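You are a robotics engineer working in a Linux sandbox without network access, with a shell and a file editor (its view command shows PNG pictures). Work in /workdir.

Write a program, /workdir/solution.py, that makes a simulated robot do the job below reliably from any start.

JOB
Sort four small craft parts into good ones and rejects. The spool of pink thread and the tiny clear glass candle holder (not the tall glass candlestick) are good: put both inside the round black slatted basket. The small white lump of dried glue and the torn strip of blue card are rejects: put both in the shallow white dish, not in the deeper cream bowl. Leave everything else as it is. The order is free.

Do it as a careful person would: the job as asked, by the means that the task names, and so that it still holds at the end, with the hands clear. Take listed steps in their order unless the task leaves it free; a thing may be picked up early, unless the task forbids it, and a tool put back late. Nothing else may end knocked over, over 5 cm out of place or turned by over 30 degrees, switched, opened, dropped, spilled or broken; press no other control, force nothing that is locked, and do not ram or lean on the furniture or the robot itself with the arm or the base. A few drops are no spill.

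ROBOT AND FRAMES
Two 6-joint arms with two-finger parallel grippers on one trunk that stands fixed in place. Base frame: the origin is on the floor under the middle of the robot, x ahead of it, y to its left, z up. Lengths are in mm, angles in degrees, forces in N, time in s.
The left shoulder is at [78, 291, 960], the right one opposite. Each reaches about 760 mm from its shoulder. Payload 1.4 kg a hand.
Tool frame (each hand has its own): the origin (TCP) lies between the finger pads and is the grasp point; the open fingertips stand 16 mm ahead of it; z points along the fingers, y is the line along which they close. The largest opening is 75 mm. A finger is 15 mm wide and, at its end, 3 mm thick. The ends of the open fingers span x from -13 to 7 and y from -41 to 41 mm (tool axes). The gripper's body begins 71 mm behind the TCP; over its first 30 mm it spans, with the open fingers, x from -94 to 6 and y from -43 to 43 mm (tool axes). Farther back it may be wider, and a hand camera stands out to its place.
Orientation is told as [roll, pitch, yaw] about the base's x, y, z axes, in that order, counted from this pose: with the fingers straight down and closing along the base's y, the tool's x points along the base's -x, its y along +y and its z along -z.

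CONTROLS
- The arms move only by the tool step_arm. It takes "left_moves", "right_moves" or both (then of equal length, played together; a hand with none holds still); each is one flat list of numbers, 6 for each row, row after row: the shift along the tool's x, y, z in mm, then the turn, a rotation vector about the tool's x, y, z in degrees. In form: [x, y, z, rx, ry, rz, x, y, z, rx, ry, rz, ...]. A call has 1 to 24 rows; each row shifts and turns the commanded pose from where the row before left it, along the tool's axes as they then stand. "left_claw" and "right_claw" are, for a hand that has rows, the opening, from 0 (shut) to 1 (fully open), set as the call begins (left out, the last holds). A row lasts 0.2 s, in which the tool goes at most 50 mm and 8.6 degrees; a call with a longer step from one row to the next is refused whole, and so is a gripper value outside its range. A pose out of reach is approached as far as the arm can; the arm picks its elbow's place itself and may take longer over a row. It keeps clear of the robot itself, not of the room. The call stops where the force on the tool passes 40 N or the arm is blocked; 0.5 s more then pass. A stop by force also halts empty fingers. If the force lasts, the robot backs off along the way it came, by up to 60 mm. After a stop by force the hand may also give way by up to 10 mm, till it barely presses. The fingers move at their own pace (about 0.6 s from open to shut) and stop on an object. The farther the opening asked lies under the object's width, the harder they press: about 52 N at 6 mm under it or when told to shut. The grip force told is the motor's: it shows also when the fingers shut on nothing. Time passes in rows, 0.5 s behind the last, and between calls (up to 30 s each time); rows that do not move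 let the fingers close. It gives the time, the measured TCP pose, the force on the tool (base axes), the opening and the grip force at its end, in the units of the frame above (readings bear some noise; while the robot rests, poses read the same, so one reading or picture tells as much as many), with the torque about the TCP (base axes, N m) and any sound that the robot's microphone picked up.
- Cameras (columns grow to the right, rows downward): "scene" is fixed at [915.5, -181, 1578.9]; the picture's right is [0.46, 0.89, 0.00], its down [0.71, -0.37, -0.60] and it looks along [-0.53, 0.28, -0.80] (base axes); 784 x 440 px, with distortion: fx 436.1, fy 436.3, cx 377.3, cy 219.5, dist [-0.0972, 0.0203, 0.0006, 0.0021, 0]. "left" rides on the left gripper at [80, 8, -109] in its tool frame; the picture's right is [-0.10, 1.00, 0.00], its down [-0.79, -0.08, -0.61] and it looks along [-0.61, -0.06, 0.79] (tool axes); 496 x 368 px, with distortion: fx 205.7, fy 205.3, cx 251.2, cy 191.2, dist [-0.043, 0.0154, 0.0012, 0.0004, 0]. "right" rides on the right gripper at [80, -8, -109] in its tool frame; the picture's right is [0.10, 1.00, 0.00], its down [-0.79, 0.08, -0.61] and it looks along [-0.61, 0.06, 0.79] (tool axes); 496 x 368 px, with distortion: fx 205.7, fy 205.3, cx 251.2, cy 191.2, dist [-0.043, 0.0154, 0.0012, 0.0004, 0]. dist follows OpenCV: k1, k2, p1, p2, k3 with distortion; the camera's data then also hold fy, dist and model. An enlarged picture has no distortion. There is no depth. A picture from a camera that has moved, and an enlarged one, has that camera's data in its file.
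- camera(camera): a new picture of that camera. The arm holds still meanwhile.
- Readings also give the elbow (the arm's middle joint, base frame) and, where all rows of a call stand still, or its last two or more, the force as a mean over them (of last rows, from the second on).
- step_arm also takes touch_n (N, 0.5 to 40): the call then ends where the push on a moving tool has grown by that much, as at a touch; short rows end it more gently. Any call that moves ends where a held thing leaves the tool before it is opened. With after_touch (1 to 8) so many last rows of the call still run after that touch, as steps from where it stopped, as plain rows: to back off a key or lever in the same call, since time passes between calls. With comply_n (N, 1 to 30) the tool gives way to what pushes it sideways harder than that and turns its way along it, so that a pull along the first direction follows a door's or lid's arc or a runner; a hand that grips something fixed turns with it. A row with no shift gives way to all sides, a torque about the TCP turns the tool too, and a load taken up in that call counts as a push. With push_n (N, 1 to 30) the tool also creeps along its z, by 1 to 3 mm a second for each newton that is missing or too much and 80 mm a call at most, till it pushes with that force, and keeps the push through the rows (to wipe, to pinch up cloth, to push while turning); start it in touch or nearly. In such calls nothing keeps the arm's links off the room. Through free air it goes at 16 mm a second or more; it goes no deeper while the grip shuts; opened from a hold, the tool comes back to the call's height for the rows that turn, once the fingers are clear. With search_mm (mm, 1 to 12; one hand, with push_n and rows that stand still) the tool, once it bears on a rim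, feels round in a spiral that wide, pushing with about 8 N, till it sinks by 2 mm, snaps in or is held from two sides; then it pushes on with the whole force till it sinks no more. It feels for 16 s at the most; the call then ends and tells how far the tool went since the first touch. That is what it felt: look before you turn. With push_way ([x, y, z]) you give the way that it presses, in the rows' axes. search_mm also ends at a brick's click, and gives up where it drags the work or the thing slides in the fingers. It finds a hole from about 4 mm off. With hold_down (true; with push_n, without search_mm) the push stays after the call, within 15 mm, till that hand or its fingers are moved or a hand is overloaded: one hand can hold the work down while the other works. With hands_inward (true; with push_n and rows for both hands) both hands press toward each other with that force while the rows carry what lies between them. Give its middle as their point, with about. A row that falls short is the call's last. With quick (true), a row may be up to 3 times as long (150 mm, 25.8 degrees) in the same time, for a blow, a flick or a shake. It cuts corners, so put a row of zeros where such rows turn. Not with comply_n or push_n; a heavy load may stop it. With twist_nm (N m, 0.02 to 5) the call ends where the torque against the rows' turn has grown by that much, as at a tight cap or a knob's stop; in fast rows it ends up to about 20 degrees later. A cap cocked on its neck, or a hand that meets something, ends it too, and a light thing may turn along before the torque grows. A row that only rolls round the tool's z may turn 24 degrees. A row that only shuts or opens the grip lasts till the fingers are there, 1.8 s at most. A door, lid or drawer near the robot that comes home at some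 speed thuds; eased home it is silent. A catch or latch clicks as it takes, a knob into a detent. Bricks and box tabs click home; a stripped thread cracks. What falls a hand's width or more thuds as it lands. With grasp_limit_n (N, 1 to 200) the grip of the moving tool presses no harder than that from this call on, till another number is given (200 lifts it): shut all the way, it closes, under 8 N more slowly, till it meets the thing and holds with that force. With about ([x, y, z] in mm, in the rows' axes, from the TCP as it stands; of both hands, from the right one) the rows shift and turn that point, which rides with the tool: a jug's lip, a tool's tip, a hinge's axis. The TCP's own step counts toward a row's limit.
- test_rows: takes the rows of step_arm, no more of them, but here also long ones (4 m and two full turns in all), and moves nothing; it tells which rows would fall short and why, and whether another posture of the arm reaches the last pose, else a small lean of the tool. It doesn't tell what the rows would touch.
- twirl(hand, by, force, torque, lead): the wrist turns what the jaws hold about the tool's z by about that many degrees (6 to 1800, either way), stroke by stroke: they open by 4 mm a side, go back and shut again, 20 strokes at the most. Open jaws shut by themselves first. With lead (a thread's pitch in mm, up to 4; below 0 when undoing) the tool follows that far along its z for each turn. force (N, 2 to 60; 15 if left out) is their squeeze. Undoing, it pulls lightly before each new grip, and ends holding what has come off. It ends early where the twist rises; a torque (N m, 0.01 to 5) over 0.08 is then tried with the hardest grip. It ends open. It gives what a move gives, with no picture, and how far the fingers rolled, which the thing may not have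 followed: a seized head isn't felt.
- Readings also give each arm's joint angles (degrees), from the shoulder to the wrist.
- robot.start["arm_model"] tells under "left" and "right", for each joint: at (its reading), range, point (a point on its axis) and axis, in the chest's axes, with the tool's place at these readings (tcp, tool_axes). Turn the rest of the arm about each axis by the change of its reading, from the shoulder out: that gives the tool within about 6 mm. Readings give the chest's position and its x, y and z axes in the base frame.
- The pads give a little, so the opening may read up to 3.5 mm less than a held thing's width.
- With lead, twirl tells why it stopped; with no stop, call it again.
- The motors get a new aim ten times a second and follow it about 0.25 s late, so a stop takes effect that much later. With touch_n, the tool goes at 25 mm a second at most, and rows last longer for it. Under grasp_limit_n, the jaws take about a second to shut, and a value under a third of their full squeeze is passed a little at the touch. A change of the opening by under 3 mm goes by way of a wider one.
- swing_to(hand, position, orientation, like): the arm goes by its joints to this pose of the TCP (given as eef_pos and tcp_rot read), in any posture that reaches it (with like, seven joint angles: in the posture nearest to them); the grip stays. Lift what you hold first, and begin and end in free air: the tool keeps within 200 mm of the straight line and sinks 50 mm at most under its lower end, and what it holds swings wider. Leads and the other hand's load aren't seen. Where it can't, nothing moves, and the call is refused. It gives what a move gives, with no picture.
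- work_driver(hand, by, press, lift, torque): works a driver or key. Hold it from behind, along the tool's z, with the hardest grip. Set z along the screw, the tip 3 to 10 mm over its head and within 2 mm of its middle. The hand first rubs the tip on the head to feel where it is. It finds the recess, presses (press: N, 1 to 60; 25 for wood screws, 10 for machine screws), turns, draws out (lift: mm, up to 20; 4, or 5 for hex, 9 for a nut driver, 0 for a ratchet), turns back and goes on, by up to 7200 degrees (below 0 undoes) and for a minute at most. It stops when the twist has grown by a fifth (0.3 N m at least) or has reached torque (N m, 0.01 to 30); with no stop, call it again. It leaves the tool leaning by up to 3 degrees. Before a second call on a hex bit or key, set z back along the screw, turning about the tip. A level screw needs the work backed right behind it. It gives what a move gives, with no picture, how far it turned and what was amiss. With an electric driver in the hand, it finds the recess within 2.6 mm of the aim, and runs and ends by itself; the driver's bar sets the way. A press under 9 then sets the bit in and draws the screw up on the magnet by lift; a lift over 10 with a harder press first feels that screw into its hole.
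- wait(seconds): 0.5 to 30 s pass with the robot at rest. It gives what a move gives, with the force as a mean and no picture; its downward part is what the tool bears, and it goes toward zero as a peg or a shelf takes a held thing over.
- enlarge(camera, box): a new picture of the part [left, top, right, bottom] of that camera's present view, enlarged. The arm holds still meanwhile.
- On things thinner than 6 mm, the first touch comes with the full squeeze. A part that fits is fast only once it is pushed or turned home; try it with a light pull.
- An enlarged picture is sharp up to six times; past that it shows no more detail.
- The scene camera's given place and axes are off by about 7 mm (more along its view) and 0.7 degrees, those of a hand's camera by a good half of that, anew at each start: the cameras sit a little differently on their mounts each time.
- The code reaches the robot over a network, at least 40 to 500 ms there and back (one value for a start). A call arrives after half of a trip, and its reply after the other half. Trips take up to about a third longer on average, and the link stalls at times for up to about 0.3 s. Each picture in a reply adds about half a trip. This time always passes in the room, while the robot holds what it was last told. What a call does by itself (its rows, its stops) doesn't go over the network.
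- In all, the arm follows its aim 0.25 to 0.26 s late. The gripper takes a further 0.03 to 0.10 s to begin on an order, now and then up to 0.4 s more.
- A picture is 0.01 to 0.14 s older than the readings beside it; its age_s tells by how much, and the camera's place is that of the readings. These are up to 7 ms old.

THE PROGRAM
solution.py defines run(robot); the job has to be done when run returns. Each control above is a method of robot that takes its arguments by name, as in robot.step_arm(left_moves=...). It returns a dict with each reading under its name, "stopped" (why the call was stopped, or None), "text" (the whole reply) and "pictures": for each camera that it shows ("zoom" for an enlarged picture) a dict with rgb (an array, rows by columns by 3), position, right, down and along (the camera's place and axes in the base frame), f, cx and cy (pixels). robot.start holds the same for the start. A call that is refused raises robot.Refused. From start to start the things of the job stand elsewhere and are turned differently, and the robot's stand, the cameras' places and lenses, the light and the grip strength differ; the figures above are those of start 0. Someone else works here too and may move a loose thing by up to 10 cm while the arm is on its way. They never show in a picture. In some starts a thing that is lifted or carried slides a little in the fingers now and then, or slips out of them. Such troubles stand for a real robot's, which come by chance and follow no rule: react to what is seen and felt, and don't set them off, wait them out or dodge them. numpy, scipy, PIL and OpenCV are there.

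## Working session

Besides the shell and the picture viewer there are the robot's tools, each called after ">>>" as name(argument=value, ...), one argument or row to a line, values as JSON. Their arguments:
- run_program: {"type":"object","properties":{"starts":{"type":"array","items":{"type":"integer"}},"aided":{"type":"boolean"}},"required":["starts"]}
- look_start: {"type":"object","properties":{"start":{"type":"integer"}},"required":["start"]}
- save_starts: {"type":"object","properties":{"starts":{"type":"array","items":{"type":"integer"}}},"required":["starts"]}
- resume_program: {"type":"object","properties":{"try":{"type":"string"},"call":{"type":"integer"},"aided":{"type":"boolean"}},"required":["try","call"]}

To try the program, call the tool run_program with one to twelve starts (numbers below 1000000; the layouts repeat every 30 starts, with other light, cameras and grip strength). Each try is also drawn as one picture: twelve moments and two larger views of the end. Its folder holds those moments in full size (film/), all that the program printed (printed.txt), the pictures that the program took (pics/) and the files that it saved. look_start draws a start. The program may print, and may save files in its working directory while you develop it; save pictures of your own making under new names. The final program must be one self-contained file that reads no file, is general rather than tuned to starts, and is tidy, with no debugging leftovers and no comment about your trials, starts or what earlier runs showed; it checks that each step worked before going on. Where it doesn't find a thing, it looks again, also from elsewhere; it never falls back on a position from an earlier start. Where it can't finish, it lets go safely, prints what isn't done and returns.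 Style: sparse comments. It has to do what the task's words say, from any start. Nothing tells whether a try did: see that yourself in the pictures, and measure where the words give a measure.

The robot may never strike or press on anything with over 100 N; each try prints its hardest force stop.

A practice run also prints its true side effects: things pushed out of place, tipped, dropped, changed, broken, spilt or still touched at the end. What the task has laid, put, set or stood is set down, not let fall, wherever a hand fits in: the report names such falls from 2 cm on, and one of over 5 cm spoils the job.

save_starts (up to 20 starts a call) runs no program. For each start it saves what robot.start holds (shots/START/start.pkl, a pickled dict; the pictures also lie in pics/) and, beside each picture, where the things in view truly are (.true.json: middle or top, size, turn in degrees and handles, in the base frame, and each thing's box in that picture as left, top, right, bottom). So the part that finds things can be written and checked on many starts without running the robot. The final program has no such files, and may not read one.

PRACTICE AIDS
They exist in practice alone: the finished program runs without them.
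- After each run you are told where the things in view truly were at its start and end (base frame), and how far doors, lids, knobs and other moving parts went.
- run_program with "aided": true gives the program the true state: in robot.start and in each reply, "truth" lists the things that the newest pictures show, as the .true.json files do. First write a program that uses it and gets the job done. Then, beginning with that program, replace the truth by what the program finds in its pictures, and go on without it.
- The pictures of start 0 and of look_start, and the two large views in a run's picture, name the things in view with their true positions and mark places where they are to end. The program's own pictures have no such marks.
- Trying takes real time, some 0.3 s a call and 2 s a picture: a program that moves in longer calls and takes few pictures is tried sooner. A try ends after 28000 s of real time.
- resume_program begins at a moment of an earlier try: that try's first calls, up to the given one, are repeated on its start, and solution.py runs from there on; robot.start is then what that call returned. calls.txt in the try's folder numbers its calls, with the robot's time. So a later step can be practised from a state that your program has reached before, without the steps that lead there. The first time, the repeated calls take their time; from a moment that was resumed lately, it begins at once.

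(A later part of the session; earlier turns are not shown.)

```bash
cd /workdir && ls && wc -l src/*.py && cat src/a_geometry.py src/b_arm.py
```

```text
__pycache__
a1.py
brief.py
build.py
c_glass_down.png
c_glass_hover.png
c_glass_zoom.png
c_glue_down.png
c_glue_hover.png
c_glue_zoom.png
calib.py
common.py
crops.py
dev.py
downpics.py
endpics.py
exp_wad.py
fing.py
fitwad.py
lay.py
lay2.py
lib.py
mont.py
o.png
o_glass.png
o_glue.png
pics
prof.py
runs
shots
solution.py
src
start0
summ.py
t.py
t_cont.py
t_find.py
t_fit.py
t_in.py
t_part.py
t_plan.py
t_shape.py
v
v1.py
v2.py
v3.py
v4.py
v5.py
v6.py
v7.py
v8.py
w_card.png
w_glass.png
w_glue.png
w_spool.png
  160 src/a_geometry.py
  151 src/b_arm.py
  224 src/c_view.py
   39 src/d_find.py
  140 src/d_parts.py
  107 src/e_plan.py
  295 src/f_job.py
  130 src/z_dev.py
 1246 total
"""Sorts four craft parts: spool and candle holder into the basket, glue lump and card into the dish."""
import copy

import cv2
import numpy as np
from scipy.optimize import least_squares
from scipy.spatial.transform import Rotation

TABLE = 750.0
UP = np.array([0.0, 0.0, 1.0])
DOWN = np.diag([-1.0, 1.0, -1.0])

GOALS = {"glass": "basket", "spool": "basket", "card": "dish", "glue": "dish"}
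SIGNS = {"glass": "busy", "spool": "pink", "card": "blue", "glue": "pale"}
LEAST_SCORE = {"glass": 0.52, "spool": 0.6, "card": 0.62, "glue": 0.69}
LEAST_AREA = {"glass": 200, "spool": 50, "card": 300, "glue": 300}
OPENING = {"spool": 54, "glass": 56, "card": 42, "glue": 64}
SQUEEZE = {"spool": 18, "glass": 18, "card": 5, "glue": 14}
WIDTH = {"spool": (21, 46), "glass": (22, 38), "card": (6, 26), "glue": (26, 48)}
REACH = {"part": 780, "dish": 750, "basket": 850}

# Grip height on the part and its place ahead of the TCP, each for a near and a far goal.
GRIP_AT = {"spool": ((32, 40), (2, 4)), "glass": ((23, 28), (2, 7)), "card": ((5, 5), (11, 11)), "glue": ((5, 5), (10, 10))}

# Container walls as (radius, height) of foot and rim, and their half thickness.
WALLS = {"basket": ((59.5, 4.0), (77.0, 72.7), 3.3), "dish": ((32.0, 5.0), (54.0, 23.0), 1.0)}

UPPER_ARM, FOREARM, WRIST, HAND, HAND_OFFSET, SHOULDER_OFFSET = 264.0, 252.2, 73.8, 166.7, 44.0, 20.0
ELBOW_ZERO = 13.8
FULL_GAP = 75.0
CAMERA = np.array([80.0, -8.0, -109.0])
TRUNK_FRONT, TRUNK_TOP = 196.0, 880.0
SCALE = 1.5


def turn(degrees):
    return Rotation.from_rotvec(degrees, degrees=True).as_matrix()


def rotvec(matrix):
    return Rotation.from_matrix(matrix).as_rotvec(degrees=True)


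def attitude(heading, tilt, lean=0.0):
    """Tool axes with the fingers tilted from straight down toward the heading, and leant to its left."""
    angles = np.stack(np.broadcast_arrays(heading, lean, -np.asarray(tilt)), -1)
    return Rotation.from_euler("ZXY", angles, degrees=True).as_matrix() @ DOWN


def level(degrees):
    a = np.radians(degrees)
    return np.stack([np.cos(a), np.sin(a), 0 * a], -1)


def bearing(v):
    return np.degrees(np.arctan2(v[..., 1], v[..., 0]))


def wrap(angle, period=360):
    return (angle + period / 2) % period - period / 2


def norm(v):
    return np.linalg.norm(v, axis=-1)


def grid(*axes):
    return [a.ravel().astype(float) for a in np.meshgrid(*axes, indexing="ij")]


def alike(a, b):
    return norm(a[0] - b[0]) < 20 and norm(rotvec(a[1] @ b[1].T)) < 14


def carried(p, R, points):
    return p[..., None, :] + points @ np.swapaxes(R, -1, -2)


def revolve(profile, n=24):
    return np.vstack([r * level(np.arange(n) * 360 / n) + z * UP for r, z in profile])


def lay(spool):
    return spool[:, [2, 0, 1]] + [-21.5, 0, 14]


BALL = revolve([(0.5, -0.87), (0.87, -0.5), (1, 0), (0.87, 0.5), (0.5, 0.87), (0, 1)], 10)
SPOOL = [revolve([(r, low), (r, high)]) for r, low, high in ((12.5, 4, 39), (14, 0, 4), (14, 39, 43))]

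# The glue lump as balls (x, y, z, radius) and strings; it is gripped securely only across its y.
LOBES = np.array([(3, 11, 8, 5), (7.5, -11.5, 6.5, 5), (-6.5, -4.5, 2.5, 8), (-9, 8.5, 4.5, 6),
                  (5.5, 0, 3.5, 9), (-11.5, 1, 3, 5), (-1, -9, 4.5, 4)])
STRINGS = np.array([[(15, -1, 12.5), (-17.5, 18, 20)], [(20, -3.5, 7.5), (2, -4, 18.5)]])

SHAPES = {
    "spool": revolve([(14, 0), (14, 43)]),
    "glass": revolve([(13.5, 0), (16, 28)]),
    "glue": revolve([(12, 0), (17, 6), (10, 16)], 16),
    "card": np.array([(x, y, z) for x in np.linspace(-34.5, 34.5, 7) for y, z in ((-9, 0), (9, 0), (0, 17.5))]),
    "dish": revolve([(32, 0), (54.8, 22.7), (54.1, 24)], 72),
    "basket": revolve([(59.2, 0), (60.4, 12.5), (76.8, 68.2), (77.3, 70.2), (76.3, 72.4), (74.3, 73.2)], 72),
}


class Thing:
    def __init__(self, kind, xy, yaw=0.0, lying=False, floor=0.0, score=1.0):
        self.kind, self.yaw, self.lying, self.score = kind, yaw, lying, score
        self.at = np.array([xy[0], xy[1], TABLE + floor])
        self.shape = lay(SHAPES[kind]) if lying else SHAPES[kind]

    def points(self, body=None):
        return carried(self.at, turn(self.yaw * UP), self.shape if body is None else body)

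    def holds(self, other):
        return norm((other.at - self.at)[:2]) < WALLS[self.kind][1][0] - 6

    def surface(self, points):
        """Height of a container's inside under the points."""
        (r0, z0), (r1, z1), _ = WALLS[self.kind]
        return TABLE + np.interp(norm((points - self.at)[..., :2]), [r0, r1], [z0, z1])

    def distance(self, points):
        d = points - self.at
        if self.kind in WALLS:
            (r0, z0), (r1, z1), thickness = WALLS[self.kind]
            r, z = np.hypot(d[..., 0], d[..., 1]) - r0, d[..., 2] - z0
            t = np.clip((r * (r1 - r0) + z * (z1 - z0)) / ((r1 - r0) ** 2 + (z1 - z0) ** 2), 0, 1)
            wall = np.hypot(r - t * (r1 - r0), z - t * (z1 - z0))
            beneath = (z < z1 - z0) & (z * (r1 - r0) < r * (z1 - z0)) & (r > 0)
            return np.where(beneath, np.maximum(r - (r1 - r0), -wall), wall) - thickness
        length, radius, height = self.shape.max(0)
        along = np.maximum(np.abs(d @ level(self.yaw)) - (length - radius), 0)
        beside, over = np.hypot(along, d @ level(self.yaw + 90)) - radius, d[..., 2] - height
        return np.where(np.minimum(beside, over) > 0, np.hypot(beside, over), np.maximum(beside, over))


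def finger_points(gap, side):
    points = []
    for s in np.arange(0, 73, 4.8):
        back = max(-5 - 1.15 * s, -94)
        for x in np.linspace(7, back, 2 + int(s // 25)):
            for y in (0, np.interp(s, [0, 26, 56, 72], [3, 7.5, 20, 26])):
                points.append((x, side * (gap / 2 + y), 16 - s))
    return np.array(points)


def body_points(gap):
    return np.column_stack(grid([-94, -45, 7], np.linspace(-1, 1, 7) * max(43, gap / 2 + 26), [-56, -72, -90]))


def hand_points(gap):
    camera = np.column_stack(grid([73, 85, 97], [-18, 2], [-129, -117, -104]))
    stalk = np.column_stack(grid(np.arange(-10, 75, 12), [-8], [-114]))
    wrist = revolve([(32, -120), (36, -170)], 8) - [HAND_OFFSET, 0, 0]
    return np.vstack([finger_points(gap, -1), finger_points(gap, 1), body_points(gap), camera, stalk, wrist])


def clearance(points, obstacles):
    gaps = [thing.distance(points).min(-1) for thing in obstacles]
    return np.min(gaps + [np.full(points.shape[:-2], 1e3)], axis=0)


class Arm:
    """One arm. Poses are given in the frame of the map; `shift` and `twist` lead there from the readings."""

    def __init__(self, robot, side):
        self.robot, self.side, self.state = robot, side, robot.start
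        foot = robot.start["arm_model"][side]["point"][0]
        self.base = np.array(robot.start["chest position"]) + [foot[0], foot[1], 0]
        self.shift, self.twist = np.zeros(3), np.zeros(3)
        self.aim = self.reading()

    def reading(self):
        R = Rotation.from_euler("xyz", self.state[self.side + "_tcp_rot"], degrees=True).as_matrix()
        return np.array(self.state[self.side + "_eef_pos"], float), R @ DOWN

    def pose(self):
        p, R = self.reading()
        return p + self.shift, turn(self.twist) @ R

    @property
    def gap(self):
        return self.state[self.side + "_finger_gap"]

    def as_read(self, p, R):
        return p - self.shift, turn(-self.twist) @ R

    def joints(self, p, R):
        """Swing, shoulder, elbow bend, wrist tilt, yaw and roll for a pose as read, and the arm's stretch."""
        x, y, z = R[..., 0], R[..., 1], R[..., 2]
        w = p - HAND_OFFSET * x - HAND * z - self.base
        swing = bearing(w)
        out, left = level(swing), level(swing + 90)
        tilt = np.arctan2((z * out).sum(-1), -z[..., 2])
        yaw = np.arcsin(np.clip((z * left).sum(-1), -1, 1))
        back = -np.cos(tilt)[..., None] * out - np.sin(tilt)[..., None] * UP
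        roll = np.arctan2((y * back).sum(-1), (x * back).sum(-1))
        r = norm(w[..., :2]) - SHOULDER_OFFSET - WRIST * np.sin(tilt)
        h = w[..., 2] + WRIST * np.cos(tilt)
        stretch = np.hypot(r, h)
        bend = np.arccos(np.clip((stretch ** 2 - UPPER_ARM ** 2 - FOREARM ** 2) / (2 * UPPER_ARM * FOREARM), -1, 1))
        shoulder = np.arctan2(r, h) - np.arctan2(FOREARM * np.sin(bend), UPPER_ARM + FOREARM * np.cos(bend))
        return np.stack([swing, *np.degrees([shoulder, bend, tilt, yaw, roll])], -1), stretch

    def forward(self, q):
        swing, shoulder, bend, tilt, yaw, roll = q
        a, b, c = np.radians([shoulder, shoulder + bend, 180 - tilt])
        r = SHOULDER_OFFSET + UPPER_ARM * np.sin(a) + FOREARM * np.sin(b) + WRIST * np.sin(c)
        h = UPPER_ARM * np.cos(a) + FOREARM * np.cos(b) + WRIST * np.cos(c)
        R = Rotation.from_euler("ZYX", [swing, -tilt, yaw], degrees=True).as_matrix() @ turn(roll * UP) @ DOWN
        return self.base + r * level(swing) + h * UP + R @ [HAND_OFFSET, 0, HAND], R

    def reaches(self, p, R, slack=3.0):
        p, R = self.as_read(p, R)
        q, stretch = self.joints(p, R)
        pitch = 180 - ELBOW_ZERO - q[..., 1] - q[..., 2] - q[..., 3]
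        camera = p + R @ CAMERA
        off_trunk = np.maximum(camera[..., 0] - TRUNK_FRONT, camera[..., 2] - TRUNK_TOP) > 2 * slack
        return ((stretch < 515.5 - slack) & (q[..., 2] < 150) & (np.abs(pitch) < 87 - slack)
                & (np.abs(q[..., 4]) < 80) & (np.abs(q[..., 5]) < 117 - slack) & off_trunk)

    def above(self, p, R, height):
        """The pose so much higher, tilted outward as far as the reach demands."""
        p = p + height * UP
        axis = level(bearing(p - self.base) - 90)
        for extra in np.arange(0, 40, 1.5):
            if self.reaches(p, turn(extra * axis) @ R):
                return p, turn(extra * axis) @ R
        while not self.reaches(p, R) and norm((p - self.base)[:2]) > 300:
            p = p - 5 * level(bearing(p - self.base))
        return p, R

    @staticmethod
    def line(start, end, pace):
        (p0, R0), (p1, R1) = start, end
        w = rotvec(R1 @ R0.T)
        n = int(max(norm(p1 - p0) / pace, norm(w) / 6)) + 1
        return [(p0 + (p1 - p0) * t, turn(w * t) @ R0) for t in np.arange(1, n + 1) / n]

    def arc(self, start, end, pace):
        q0, q1 = (self.joints(*self.as_read(*pose))[0] for pose in (start, end))
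        n = int(1.3 * len(self.line(start, end, pace))) + 1
        poses = [self.forward(q0 + (q1 - q0) * t) for t in np.arange(1, n + 1) / n]
        return [(p + self.shift, turn(self.twist) @ R) for p, R in poses]

    def step(self, poses, **options):
        """One call through the poses as read; false where it ended early."""
        rows = []
        for (p0, R0), (p1, R1) in zip([self.aim] + poses, poses):
            rows += [*(R0.T @ (p1 - p0)), *rotvec(R0.T @ R1)]
        self.state = self.robot.step_arm(**{self.side + "_moves": [float(v) for v in rows]}, **options)
        ended = bool(self.state["stopped"]) or "out of reach" in self.state["text"]
        self.aim = self.reading() if ended or norm(poses[-1][0] - self.reading()[0]) > 35 else poses[-1]
        return not ended

    def play(self, path, **options):
        poses = [self.aim]
        for pose in path:
            poses += self.line(poses[-1], self.as_read(*pose), 45)
        return all(self.step(poses[i:i + 24], **options) for i in range(1, len(poses), 24))

    def commanded(self):
        return self.aim[0] + self.shift, turn(self.twist) @ self.aim[1]

    def move(self, p, R, pace=20, **options):
        return self.play(self.line(self.commanded(), (p, R), pace), **options)

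    def steer(self, p, R, pace=8):
        """Moves to the pose, allowing for the way the soft joints trail their command at present."""
        now, aim = self.pose(), self.commanded()
        lag, twist = aim[0] - now[0], rotvec(aim[1] @ now[1].T)
        target = p + lag * min(1, 18 / (norm(lag) + 1e-6)), turn(twist * min(1, 2 / (norm(twist) + 1e-6))) @ R
        for _ in range(20):
            if not self.reaches(*target, slack=0):
                target = target[0] - level(bearing(p - self.base)), target[1]
        return self.move(*target, pace=pace)

    def descend(self, p, R, heights):
        """Comes down in stages, so that the joints' friction never turns round; false if it is held up."""
        for height in heights:
            stage = self.above(p, R, height)
            if not self.steer(*stage):
                return False
            miss = self.pose()[0] - stage[0]
            if miss[2] > 10 and height != heights[0]:
                return False
        return self.steer(*stage) if norm(miss[:2]) > 2 or miss[2] > 2 else True

    def land(self):
        """Lowers the fingertips until the table stops them."""
        p, R = self.commanded()
        top = self.pose()[0][2]
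        for depth in (4, 8, 12):
            self.move(p - depth * UP, R, pace=4)
            if depth - (top - self.pose()[0][2]) > 3:
                break

    def grip(self, gap, rows=1, **options):
        self.step([self.aim] * rows, **{self.side + "_claw": float(np.clip(gap / FULL_GAP, 0, 1))}, **options)

    def rest(self):
        self.step([self.aim])

    def tucked(self, swing=None):
        swing = self.joints(*self.reading())[0][0] if swing is None else swing
        return self.base + 195 * level(swing) + 35 * UP, attitude(swing, 5)

    def park(self):
        """Folds the arm and swings it out to the side, clear of the table and of the scene camera's view."""
        folded, aside = self.tucked(), self.tucked(85 * np.sign(self.base[1]))
        self.play(self.arc(self.commanded(), folded, 35) + self.arc(folded, aside, 35))
```

```bash
cd /workdir && cat src/c_view.py src/d_find.py src/d_parts.py
```

```text
def sample(image, uv):
    count = uv.size // 2
    rows = np.zeros((count // 1024 + 1, 1024, 2), np.float32)
    rows.reshape(-1, 2)[:count] = uv.reshape(-1, 2)
    values = cv2.remap(image, rows, None, cv2.INTER_LINEAR, borderMode=cv2.BORDER_CONSTANT)
    return values.reshape((-1,) + image.shape[2:])[:count].reshape(uv.shape[:-1] + image.shape[2:])


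def blur(image, sigma):
    return cv2.GaussianBlur(image, (0, 0), sigma)


def disc(radius):
    size = 2 * int(round(radius)) + 1
    return cv2.getStructuringElement(cv2.MORPH_ELLIPSE, (size, size))


class View:
    """A picture with its camera."""

    def __init__(self, picture):
        self.rgb = np.asarray(picture["rgb"])
        self.position = np.array(picture["position"], float)
        self.axes = self.stated = np.array([picture["right"], picture["down"], picture["along"]], float)
        self.f = np.array([picture["f"], picture.get("fy", picture["f"])])
        self.centre = np.array([picture["cx"], picture["cy"]])
        self.dist = picture.get("dist", np.zeros(5))
        self.size = np.array(self.rgb.shape[1::-1])
        self.clear = np.zeros(self.rgb.shape[:2], np.float32)
        self.clear[4:-4, 4:-4] = 1

    def moved(self, pivot, twist, shift):
        view, Q = copy.copy(self), turn(twist)
        view.position, view.axes = pivot + shift + Q @ (self.position - pivot), self.axes @ Q.T
        return view

    def enlarged(self, picture):
        """An enlarged picture of the same camera, placed and masked as this one is."""
        view = View(picture)
        view.position, view.axes = self.position, view.axes @ self.stated.T @ self.axes
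        pixels = np.stack(np.meshgrid(*map(np.arange, view.size)), -1)
        view.clear *= sample(self.clear, self.project(self.position + view.ray(pixels))) > 0.99
        return view

    def patch(self, at, size, along=None):
        """The picture of a camera in the same place that faces the point, at a fixed scale there."""
        view, half = copy.copy(self), int(size * SCALE / 2)
        along = at - self.position if along is None else along
        right = np.cross(self.axes[1], along)
        view.axes = np.array([axis / norm(axis) for axis in (right, np.cross(along, right), along)])
        view.f, view.dist = np.full(2, SCALE * view.depth(at)), np.zeros(5)
        view.centre = half - SCALE * view.axes[:2] @ (at - self.position)
        offsets = np.stack(np.meshgrid(*[np.arange(-half, half + 1) / SCALE] * 2), -1)
        uv = self.project(at + offsets @ view.axes[:2])
        shrink = self.f[0] / norm(at - self.position) / SCALE
        view.rgb = sample(blur(self.rgb, 0.4 * shrink) if shrink > 1.5 else self.rgb, uv)
        view.clear = np.float32(sample(self.clear, uv) > 0.99)
        return view

    def ray(self, uv):
        return (uv - self.centre) / self.f @ self.axes[:2] + self.axes[2]

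    def ground(self, uv, z):
        """Where the ray through a pixel of an undistorted picture meets that height."""
        ray = self.ray(uv)
        return self.position + ray * (z - self.position[2]) / min(ray[2], -0.05)

    def depth(self, points):
        return (points - self.position) @ self.axes[2]

    def project(self, points):
        d = (points - self.position) @ self.axes.T
        x, y = (np.clip(d[..., i] / np.maximum(d[..., 2], 1e-3), -4, 4) for i in (0, 1))
        k1, k2, p1, p2, _ = self.dist
        r2 = x * x + y * y
        k = 1 + r2 * (k1 + r2 * k2)
        u = x * k + 2 * p1 * x * y + p2 * (r2 + 2 * x * x)
        v = y * k + 2 * p2 * x * y + p1 * (r2 + 2 * y * y)
        return np.stack([u, v], -1) * self.f + self.centre

    def mask(self, *bodies):
        """The pixels that these convex bodies cover."""
        image = np.zeros(self.clear.shape, np.uint8)
        for points in bodies:
            points = points[self.depth(points) > 5]
            if len(points):
                cv2.fillConvexPoly(image, cv2.convexHull(np.int32(16 * self.project(points))), 1, shift=4)
        return image

    def without(self, bodies, margin):
        view = copy.copy(self)
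        for points in bodies:
            width = min(margin * self.f[0] / norm(points - self.position).mean(), 25)
            view.clear = view.clear * (1 - cv2.dilate(self.mask(points), disc(width)))
        return view

    def outline(self, points, spacing):
        """Evenly spaced points on a convex thing's outline, with the outward normals in the picture."""
        points = points[self.depth(points) > 15]
        if len(points) < 10:
            return np.zeros((0, 3)), np.zeros((0, 2))
        uv = self.project(points)
        ring = cv2.convexHull(uv.astype(np.float32), returnPoints=False)[:, 0]
        ring = np.append(ring, ring[0])
        run = np.concatenate([[0], np.cumsum(norm(np.diff(points[ring], axis=0)))])
        at = np.arange(0, run[-1], spacing)
        here, ahead = (np.column_stack([np.interp(s, run, c) for c in points[ring].T]) for s in (at, at + 0.5))
        tangent = self.project(ahead) - self.project(here)
        normals = tangent[:, ::-1] * [1, -1] / (norm(tangent)[:, None] + 1e-9)
        return here, normals * np.sign(np.median(((self.project(here) - uv.mean(0)) * normals).sum(1)))

    def relief(self, kind, distance):
        """A picture in which that container is higher than its surroundings."""
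        red = np.log(blur(self.rgb[..., 0].astype(np.float32), 0.7) + 12)
        if kind == "dish":
            return red
        return cv2.morphologyEx(-red, cv2.MORPH_CLOSE, disc(min(5 * self.f[0] / distance, 16)))


def edge_points(relief, clear, uv, normals, reach, least):
    """The steepest outward fall near each point, and whether there is one."""
    offsets = np.arange(-reach, reach + 0.01, 0.25)
    line = uv[:, None] + offsets[:, None] * normals[:, None]
    fall = sample(relief, line - normals[:, None]) - sample(relief, line + normals[:, None])
    fall *= sample(clear, line) > 0.99
    best = (fall * (1 - 0.4 * (offsets / reach) ** 2)).argmax(1)
    rows = np.arange(len(uv))
    return line[rows, best], (fall[rows, best] > least) & (best > 0) & (best < len(offsets) - 1)


def jacobian(function, x):
    base = function(x)
    return np.stack([(function(x + 0.05 * e) - base) / 0.05 for e in np.eye(len(x))], -1)


def align(outlines, place, spread, clear, least=0.12):
    """Finds the parameters with which `place(x, i, points)` lays outline i on the edges of its relief.

    Each outline is (function of x giving points and normals, relief). Gives x and each outline's match.
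    """
    rng = np.random.default_rng(0)
    x = np.zeros(len(spread))
    for scale, width in ((1.2, 3.0), (0.6, 2.5), (0.35, 1.5), (0.2, 1.0)):
        trials = rng.normal(size=(2500, len(x))) * spread * scale * rng.uniform(0.3, 1, (2500, 1))
        trials[0] = 0
        score = -0.15 * (((x + trials) / spread) ** 2).sum(1)
        for i, (curve, relief) in enumerate(outlines):
            points, normals = curve(x)
            if len(points):
                uv = place(x, i, points) + np.einsum("nij,tj->tni", jacobian(lambda y: place(y, i, points), x), trials)
                soft, step = blur(relief, width), 1.3 * width * normals
                fall = np.clip(sample(soft, uv - step) - sample(soft, uv + step), -least, 3 * least) - least
                score += (fall * (sample(clear, uv) > 0.99)).sum(1) / (3 * least)
        x = x + trials[score.argmax()]
    match = np.zeros(len(outlines))
    for reach in (5, 4, 3, 2.5, 2.5):
        found = []
        for i, (curve, relief) in enumerate(outlines):
            points, normals = curve(x)
            seen = sample(clear, place(x, i, points)) > 0.99 if len(points) else np.zeros(0, bool)
            match[i] = 0
            if seen.sum() >= 12:
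                points, normals = points[seen], normals[seen]
                uv = place(x, i, points)
                edges, good = edge_points(relief, clear, uv, normals, reach, least)
                match[i] = (good & (norm(edges - uv) < 1.6)).mean()
                if good.mean() > 0.4:
                    found.append((i, points[good], normals[good], edges[good]))
        if not found:
            break

        def misfit(y):
            gaps = np.concatenate([((place(y, i, P) - edges) * n).sum(1) for i, P, n, edges in found])
            return np.concatenate([np.sign(gaps) * np.sqrt(np.log1p((gaps / (0.3 * reach)) ** 2)), y / spread])

        x = least_squares(misfit, x, max_nfev=15).x
    return x, match


def fit_mount(view, p, R):
    """How far the hand camera sits from its stated place, from the outline of the open fingers."""
    outer = np.array([(7, 40.3, 15), (7, 42.5, 3), (7, 44.7, -10), (7, 57.2, -40)])
    inner = np.array([(-7.5, 38, 15), (-18, 38, 3), (-26, 38, -10)])
    relief = -np.log(blur(view.rgb[..., 0].astype(np.float32), 0.6) + 12)

    def place(x, _, points):
        return view.project(carried(p, R, points - x))

    def finger(side):
        points, normals = [[7.2, 39 * side, 16]], [[0, -1]]
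        for edge, outward in ((outer, side), (inner, -side)):
            edge = edge * [1, side, 1]
            for a, b in zip(edge, edge[1:]):
                du, dv = np.diff(place(0, 0, np.array([a, b])), axis=0)[0]
                points += [a + (b - a) * t for t in np.arange(0.06, 1, 0.125)]
                normals += [np.array([dv, -du]) / np.hypot(du, dv) * np.sign(dv) * outward] * 8
        return lambda x: (np.array(points), np.array(normals))

    x, match = align([(finger(side), relief) for side in (-1, 1)], place, np.full(3, 4.0), view.clear, 0.07)
    return x, match.min()


def fit_containers(view, pivot, containers, spread):
    """The camera's twist and shift that lay the containers on their pictures; their own shifts and matches."""
    def camera(x):
        return view.moved(pivot, x[:3], x[3:6])

    def slide(x, i):
        return np.append(x[6 + 2 * i:8 + 2 * i], 0)

    def place(x, i, points):
        return camera(x).project(points + slide(x, i))

    def curve(i):
        def outline(x):
            points, normals = camera(x).outline(containers[i].points() + slide(x, i), 5)
            return points - slide(x, i), normals
        return outline

    outlines = [(curve(i), view.relief(c.kind, norm(c.at - view.position))) for i, c in enumerate(containers)]
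    x, match = align(outlines, place, np.asarray(spread, float), view.clear)
    return x[:3], x[3:6], [slide(x, i) for i in range(len(containers))], match


def peaks(spots, score, count, apart):
    """The best spots that lie at least so far apart."""
    chosen = []
    score = score.copy()
    while len(chosen) < count and len(score) and score.max() > 0:
        chosen.append(score.argmax())
        score[norm(spots - spots[chosen[-1]]) < apart] = 0
    return chosen


def find_container(view, kind, spots):
    """The container among these spots of the table whose outline and colour fit best, or None."""
    radius, height = WALLS[kind][1]
    ring = level(np.arange(0, 360, 7.5))
    spots = spots[view.depth(spots) > 40]
    if not len(spots):
        return None
    relief = blur(view.relief(kind, np.median(norm(spots - view.position))), 1.0)
    inner, outer = (view.project(spots[:, None] + r * ring + height * UP) for r in (radius - 5, radius + 6))
    fall = np.clip(sample(relief, inner) - sample(relief, outer), -0.2, 0.3)
    score = (fall * (sample(view.clear, inner) * sample(view.clear, outer) > 0.99)).mean(1)
    found = []
    for i in peaks(spots, score - 0.07, 4, 40):
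        thing = Thing(kind, spots[i])
        _, _, slides, match = fit_containers(view, thing.at, [thing], [0.01] * 6 + [5, 5])
        thing.at += slides[0]
        thing.score = match[0] + 2 * score[i]
        if match[0] < 0.7:
            continue
        if kind == "dish":
            inside = view.project(thing.at + revolve([(45, 15), (25, 5)]))
            colours = sample(view.rgb, inside)[sample(view.clear, inside) > 0.99]
            red, _, blue = (np.median(colours, axis=0) if len(colours) else np.zeros(3)) + 10.0
            thing.score += np.log(blue / 200) + 2 * min(np.log(blue / red), -0.15)
        if thing.score > 0.3:
            found.append(thing)
    return max(found, key=lambda thing: thing.score, default=None)


def ramp(values, low, high):
    return np.clip((values - low) / (high - low), 0, 1)


def channels(patch):
    return np.log(blur(patch.rgb.astype(np.float32), 0.8) + 8).transpose(2, 0, 1)


def glitter(image, usable):
    """Fine detail that runs in all directions, as the facets of glass show it."""
    detail = blur(np.abs(image - blur(image, 2.5)), 1.2)
    grain = np.percentile(detail[usable], 30) if usable.any() else 1.0
    detail = ramp(detail, 1.5 * grain + 0.003, 3 * grain + 0.04) * usable
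    angle = 2 * np.arctan2(*np.gradient(image))
    cos, sin, total = (blur(np.float32(detail * v), 3.5 * SCALE) for v in (np.cos(angle), np.sin(angle), 1))
    return detail * ramp(np.hypot(cos, sin) / (total + 0.01), 0.85, 0.55)


def cues(patch):
    """For each sign of a part, how strongly each pixel shows it."""
    red, green, blue = channels(patch)
    seen = patch.clear > 0
    grey = np.where(seen, patch.rgb[..., 1], np.median(patch.rgb[..., 1][seen])).astype(np.uint8)
    light = green - np.log(cv2.medianBlur(grey, 85) + np.float32(8))
    foreign = (np.hypot(red - green - 0.22, blue - green + 0.14) > 0.21) | (light > 0.5) | (light < -0.9)
    solid = cv2.morphologyEx(np.uint8(foreign | ~seen), cv2.MORPH_OPEN, disc(2.5 * SCALE))
    bare = (cv2.dilate(solid, disc(3 * SCALE)) == 0) & seen
    signs = {
        "pink": ramp(red + blue - 2 * green, 0.3, 0.5) * ramp(red - green, 0.3, 0.45) * ramp(red - green, 1.1, 0.9),
        "blue": ramp(blue - red, -0.15, 0.1),
        "pale": ramp(light, 0.1, 0.5) * ramp(red - green, 0.42, 0.3) * ramp(blue - green, 0.1, 0),
        "thin": ramp(cv2.morphologyEx(green, cv2.MORPH_TOPHAT, disc(4)), 0.03, 0.2),
        "busy": np.where(bare, glitter(green, bare), 0.3),
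    }
    signs = {name: np.float32(np.where(seen, image, 0.3)) for name, image in signs.items()}
    return signs | {"vivid": np.float32(ramp(red - green, 0.45, 0.55) * seen)}


def around(mask, near, far):
    distance = cv2.distanceTransform(1 - mask, cv2.DIST_L2, 3) / SCALE
    return np.uint8((distance > near) & (distance < far))


def pattern(patch, part):
    """What a part shows in a patch, as terms of weight, sign and mask."""
    def mask(*bodies):
        return patch.mask(*map(part.points, bodies))

    def contrast(weight, sign, inside, near=0.5, far=6):
        return [(weight, sign, inside), (-weight, sign, around(inside, near, far))]

    if part.kind == "card":
        return contrast(1, "blue", mask(part.shape), far=9)
    if part.kind == "spool":
        thread, *ends = (lay(body) if part.lying else body for body in SPOOL)
        end = mask(min(ends, key=lambda body: norm(part.points(body).mean(0) - patch.position)))
        return contrast(0.8, "pink", mask(thread) & ~end, far=9) + [(0.25, "pale", end)]
    if part.kind == "glue":
        strings = mask(*(np.vstack([a + 0.6 * BALL, b + 0.6 * BALL]) for a, b in STRINGS))
        whole = strings | mask(*(lobe[:3] + lobe[3] * BALL for lobe in LOBES))
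        return contrast(0.7, "pale", whole) + contrast(0.7, "thin", strings, 0.7, 3) + [(-1.2, "vivid", around(whole, 0, 7))]
    whole = mask(revolve([(14.5, 0), (17.5, 27)]))
    rim, foot = (mask(revolve([(r, z)])) - mask(revolve([(r - 4.5, z)])) for r, z in ((17.5, 26), (14.5, 2)))
    return [(0.6, "busy", whole), (0.7, "busy", rim | foot), (-1.3, "busy", around(whole, 1, 8)), (-0.6, "pale", whole)]


def fit_part(view, guess, turns, lying=False):
    """The part's best place within about 15 mm of the guess, scored by how well it matches there."""
    middle = guess.at + guess.shape[:, 2].mean() * UP
    patch = view.patch(middle, 130 if guess.kind == "card" else 110)
    best = Thing(guess.kind, guess.at, score=0)
    if patch.clear.mean() < 0.2:
        return best
    signs, trim = cues(patch), int(15 * SCALE)

    def mean(image, mask):
        mask = np.float32(mask[trim:-trim, trim:-trim])
        return cv2.matchTemplate(image, mask, cv2.TM_CCORR) / max(mask.sum(), 150)

    for yaw in turns:
        part = Thing(guess.kind, guess.at, yaw, lying, guess.at[2] - TABLE)
        score = sum(weight * mean(signs[sign], mask) for weight, sign, mask in pattern(patch, part))
        _, part.score, _, where = cv2.minMaxLoc(score)
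        part.at = part.at + patch.ground(patch.centre + where - trim, middle[2]) - middle
        best = part if part.score > best.score else best
    return best


def match_part(view, guess):
    turns = {"card": np.arange(0, 180, 10), "glue": np.arange(0, 360, 10)}.get(guess.kind, [0])
    part = fit_part(view, guess, turns)
    if guess.kind == "spool":
        lying = fit_part(view, guess, np.arange(0, 180, 15), lying=True)
        part = lying if lying.score > part.score + 0.03 else part
    return fit_part(view, part, part.yaw + np.arange(-6, 7, 3) if len(turns) > 1 or part.lying else [0], part.lying)


def find_parts(view, kind, spots):
    """Every likely sighting of that part at these spots of the table."""
    spots = spots[(norm(spots - view.position) < 2 * (view.position[2] - TABLE)) & (view.depth(spots) > 40)]
    spots = spots[sample(view.clear, view.project(spots + 12 * UP)) > 0.99]
    if len(spots) < 20:
        return []
    plan = view.patch((spots.min(0) + spots.max(0)) / 2 + 12 * UP, np.ptp(spots, axis=0).max() + 60, along=-UP)
    shown = cv2.resize(cues(plan)[SIGNS[kind]], None, fx=0.25, fy=0.25, interpolation=cv2.INTER_AREA)
    score = sample(blur(shown, 2 * SCALE) - 0.7 * blur(shown, 6 * SCALE), plan.project(spots + 12 * UP) / 4)
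    return [match_part(view, Thing(kind, spots[i])) for i in peaks(spots, score - 0.17, 5, 35)]


def find_inside(view, kind, container):
    """The part as it lies in the container that is its goal, or None."""
    (foot, floor), (rim, top), _ = WALLS[container.kind]
    patch = view.patch(container.at + 15 * UP, 170)
    inside = patch.mask(container.points(revolve([(rim - 7, top)]))) * np.uint8(patch.clear)
    bottom = inside & patch.mask(container.points(revolve([(foot - 2, floor)])))
    if bottom.sum() < 500:
        return None
    signs, (red, green, _) = cues(patch), channels(patch)
    red = blur(red, 0.8)

    def beside(other):
        return 1 - cv2.dilate(cv2.morphologyEx(np.uint8(other), cv2.MORPH_OPEN, disc(2 * SCALE)), disc(4 * SCALE))

    if kind == "glass":
        spool = (signs["pink"] > 0.5) | (red > np.median(red[bottom > 0]) + 1.2)
        shown = (cv2.morphologyEx(red, cv2.MORPH_TOPHAT, disc(5 * SCALE)) > 0.25) * bottom * beside(spool)
    elif kind == "glue":
        shown = glitter(green, inside * beside(signs["blue"] > 0.5) > 0)
    else:
        shown = signs[SIGNS[kind]] * cv2.dilate(inside, disc(5 * SCALE))
    shown = cv2.morphologyEx(np.uint8(shown > 0.5), cv2.MORPH_CLOSE, disc(3 * SCALE))
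    labels = cv2.connectedComponents(shown)[1]
    pixels = np.argwhere(labels == np.bincount(labels[labels > 0], minlength=2)[1:].argmax() + 1)[:, ::-1]
    if len(pixels) < LEAST_AREA[kind] * SCALE ** 2:
        return None
    at = patch.ground(pixels.mean(0), TABLE + floor + SHAPES[kind][:, 2].mean())
    part = Thing(kind, at, floor=floor)
    return match_part(view, part) if kind == "card" else part
```

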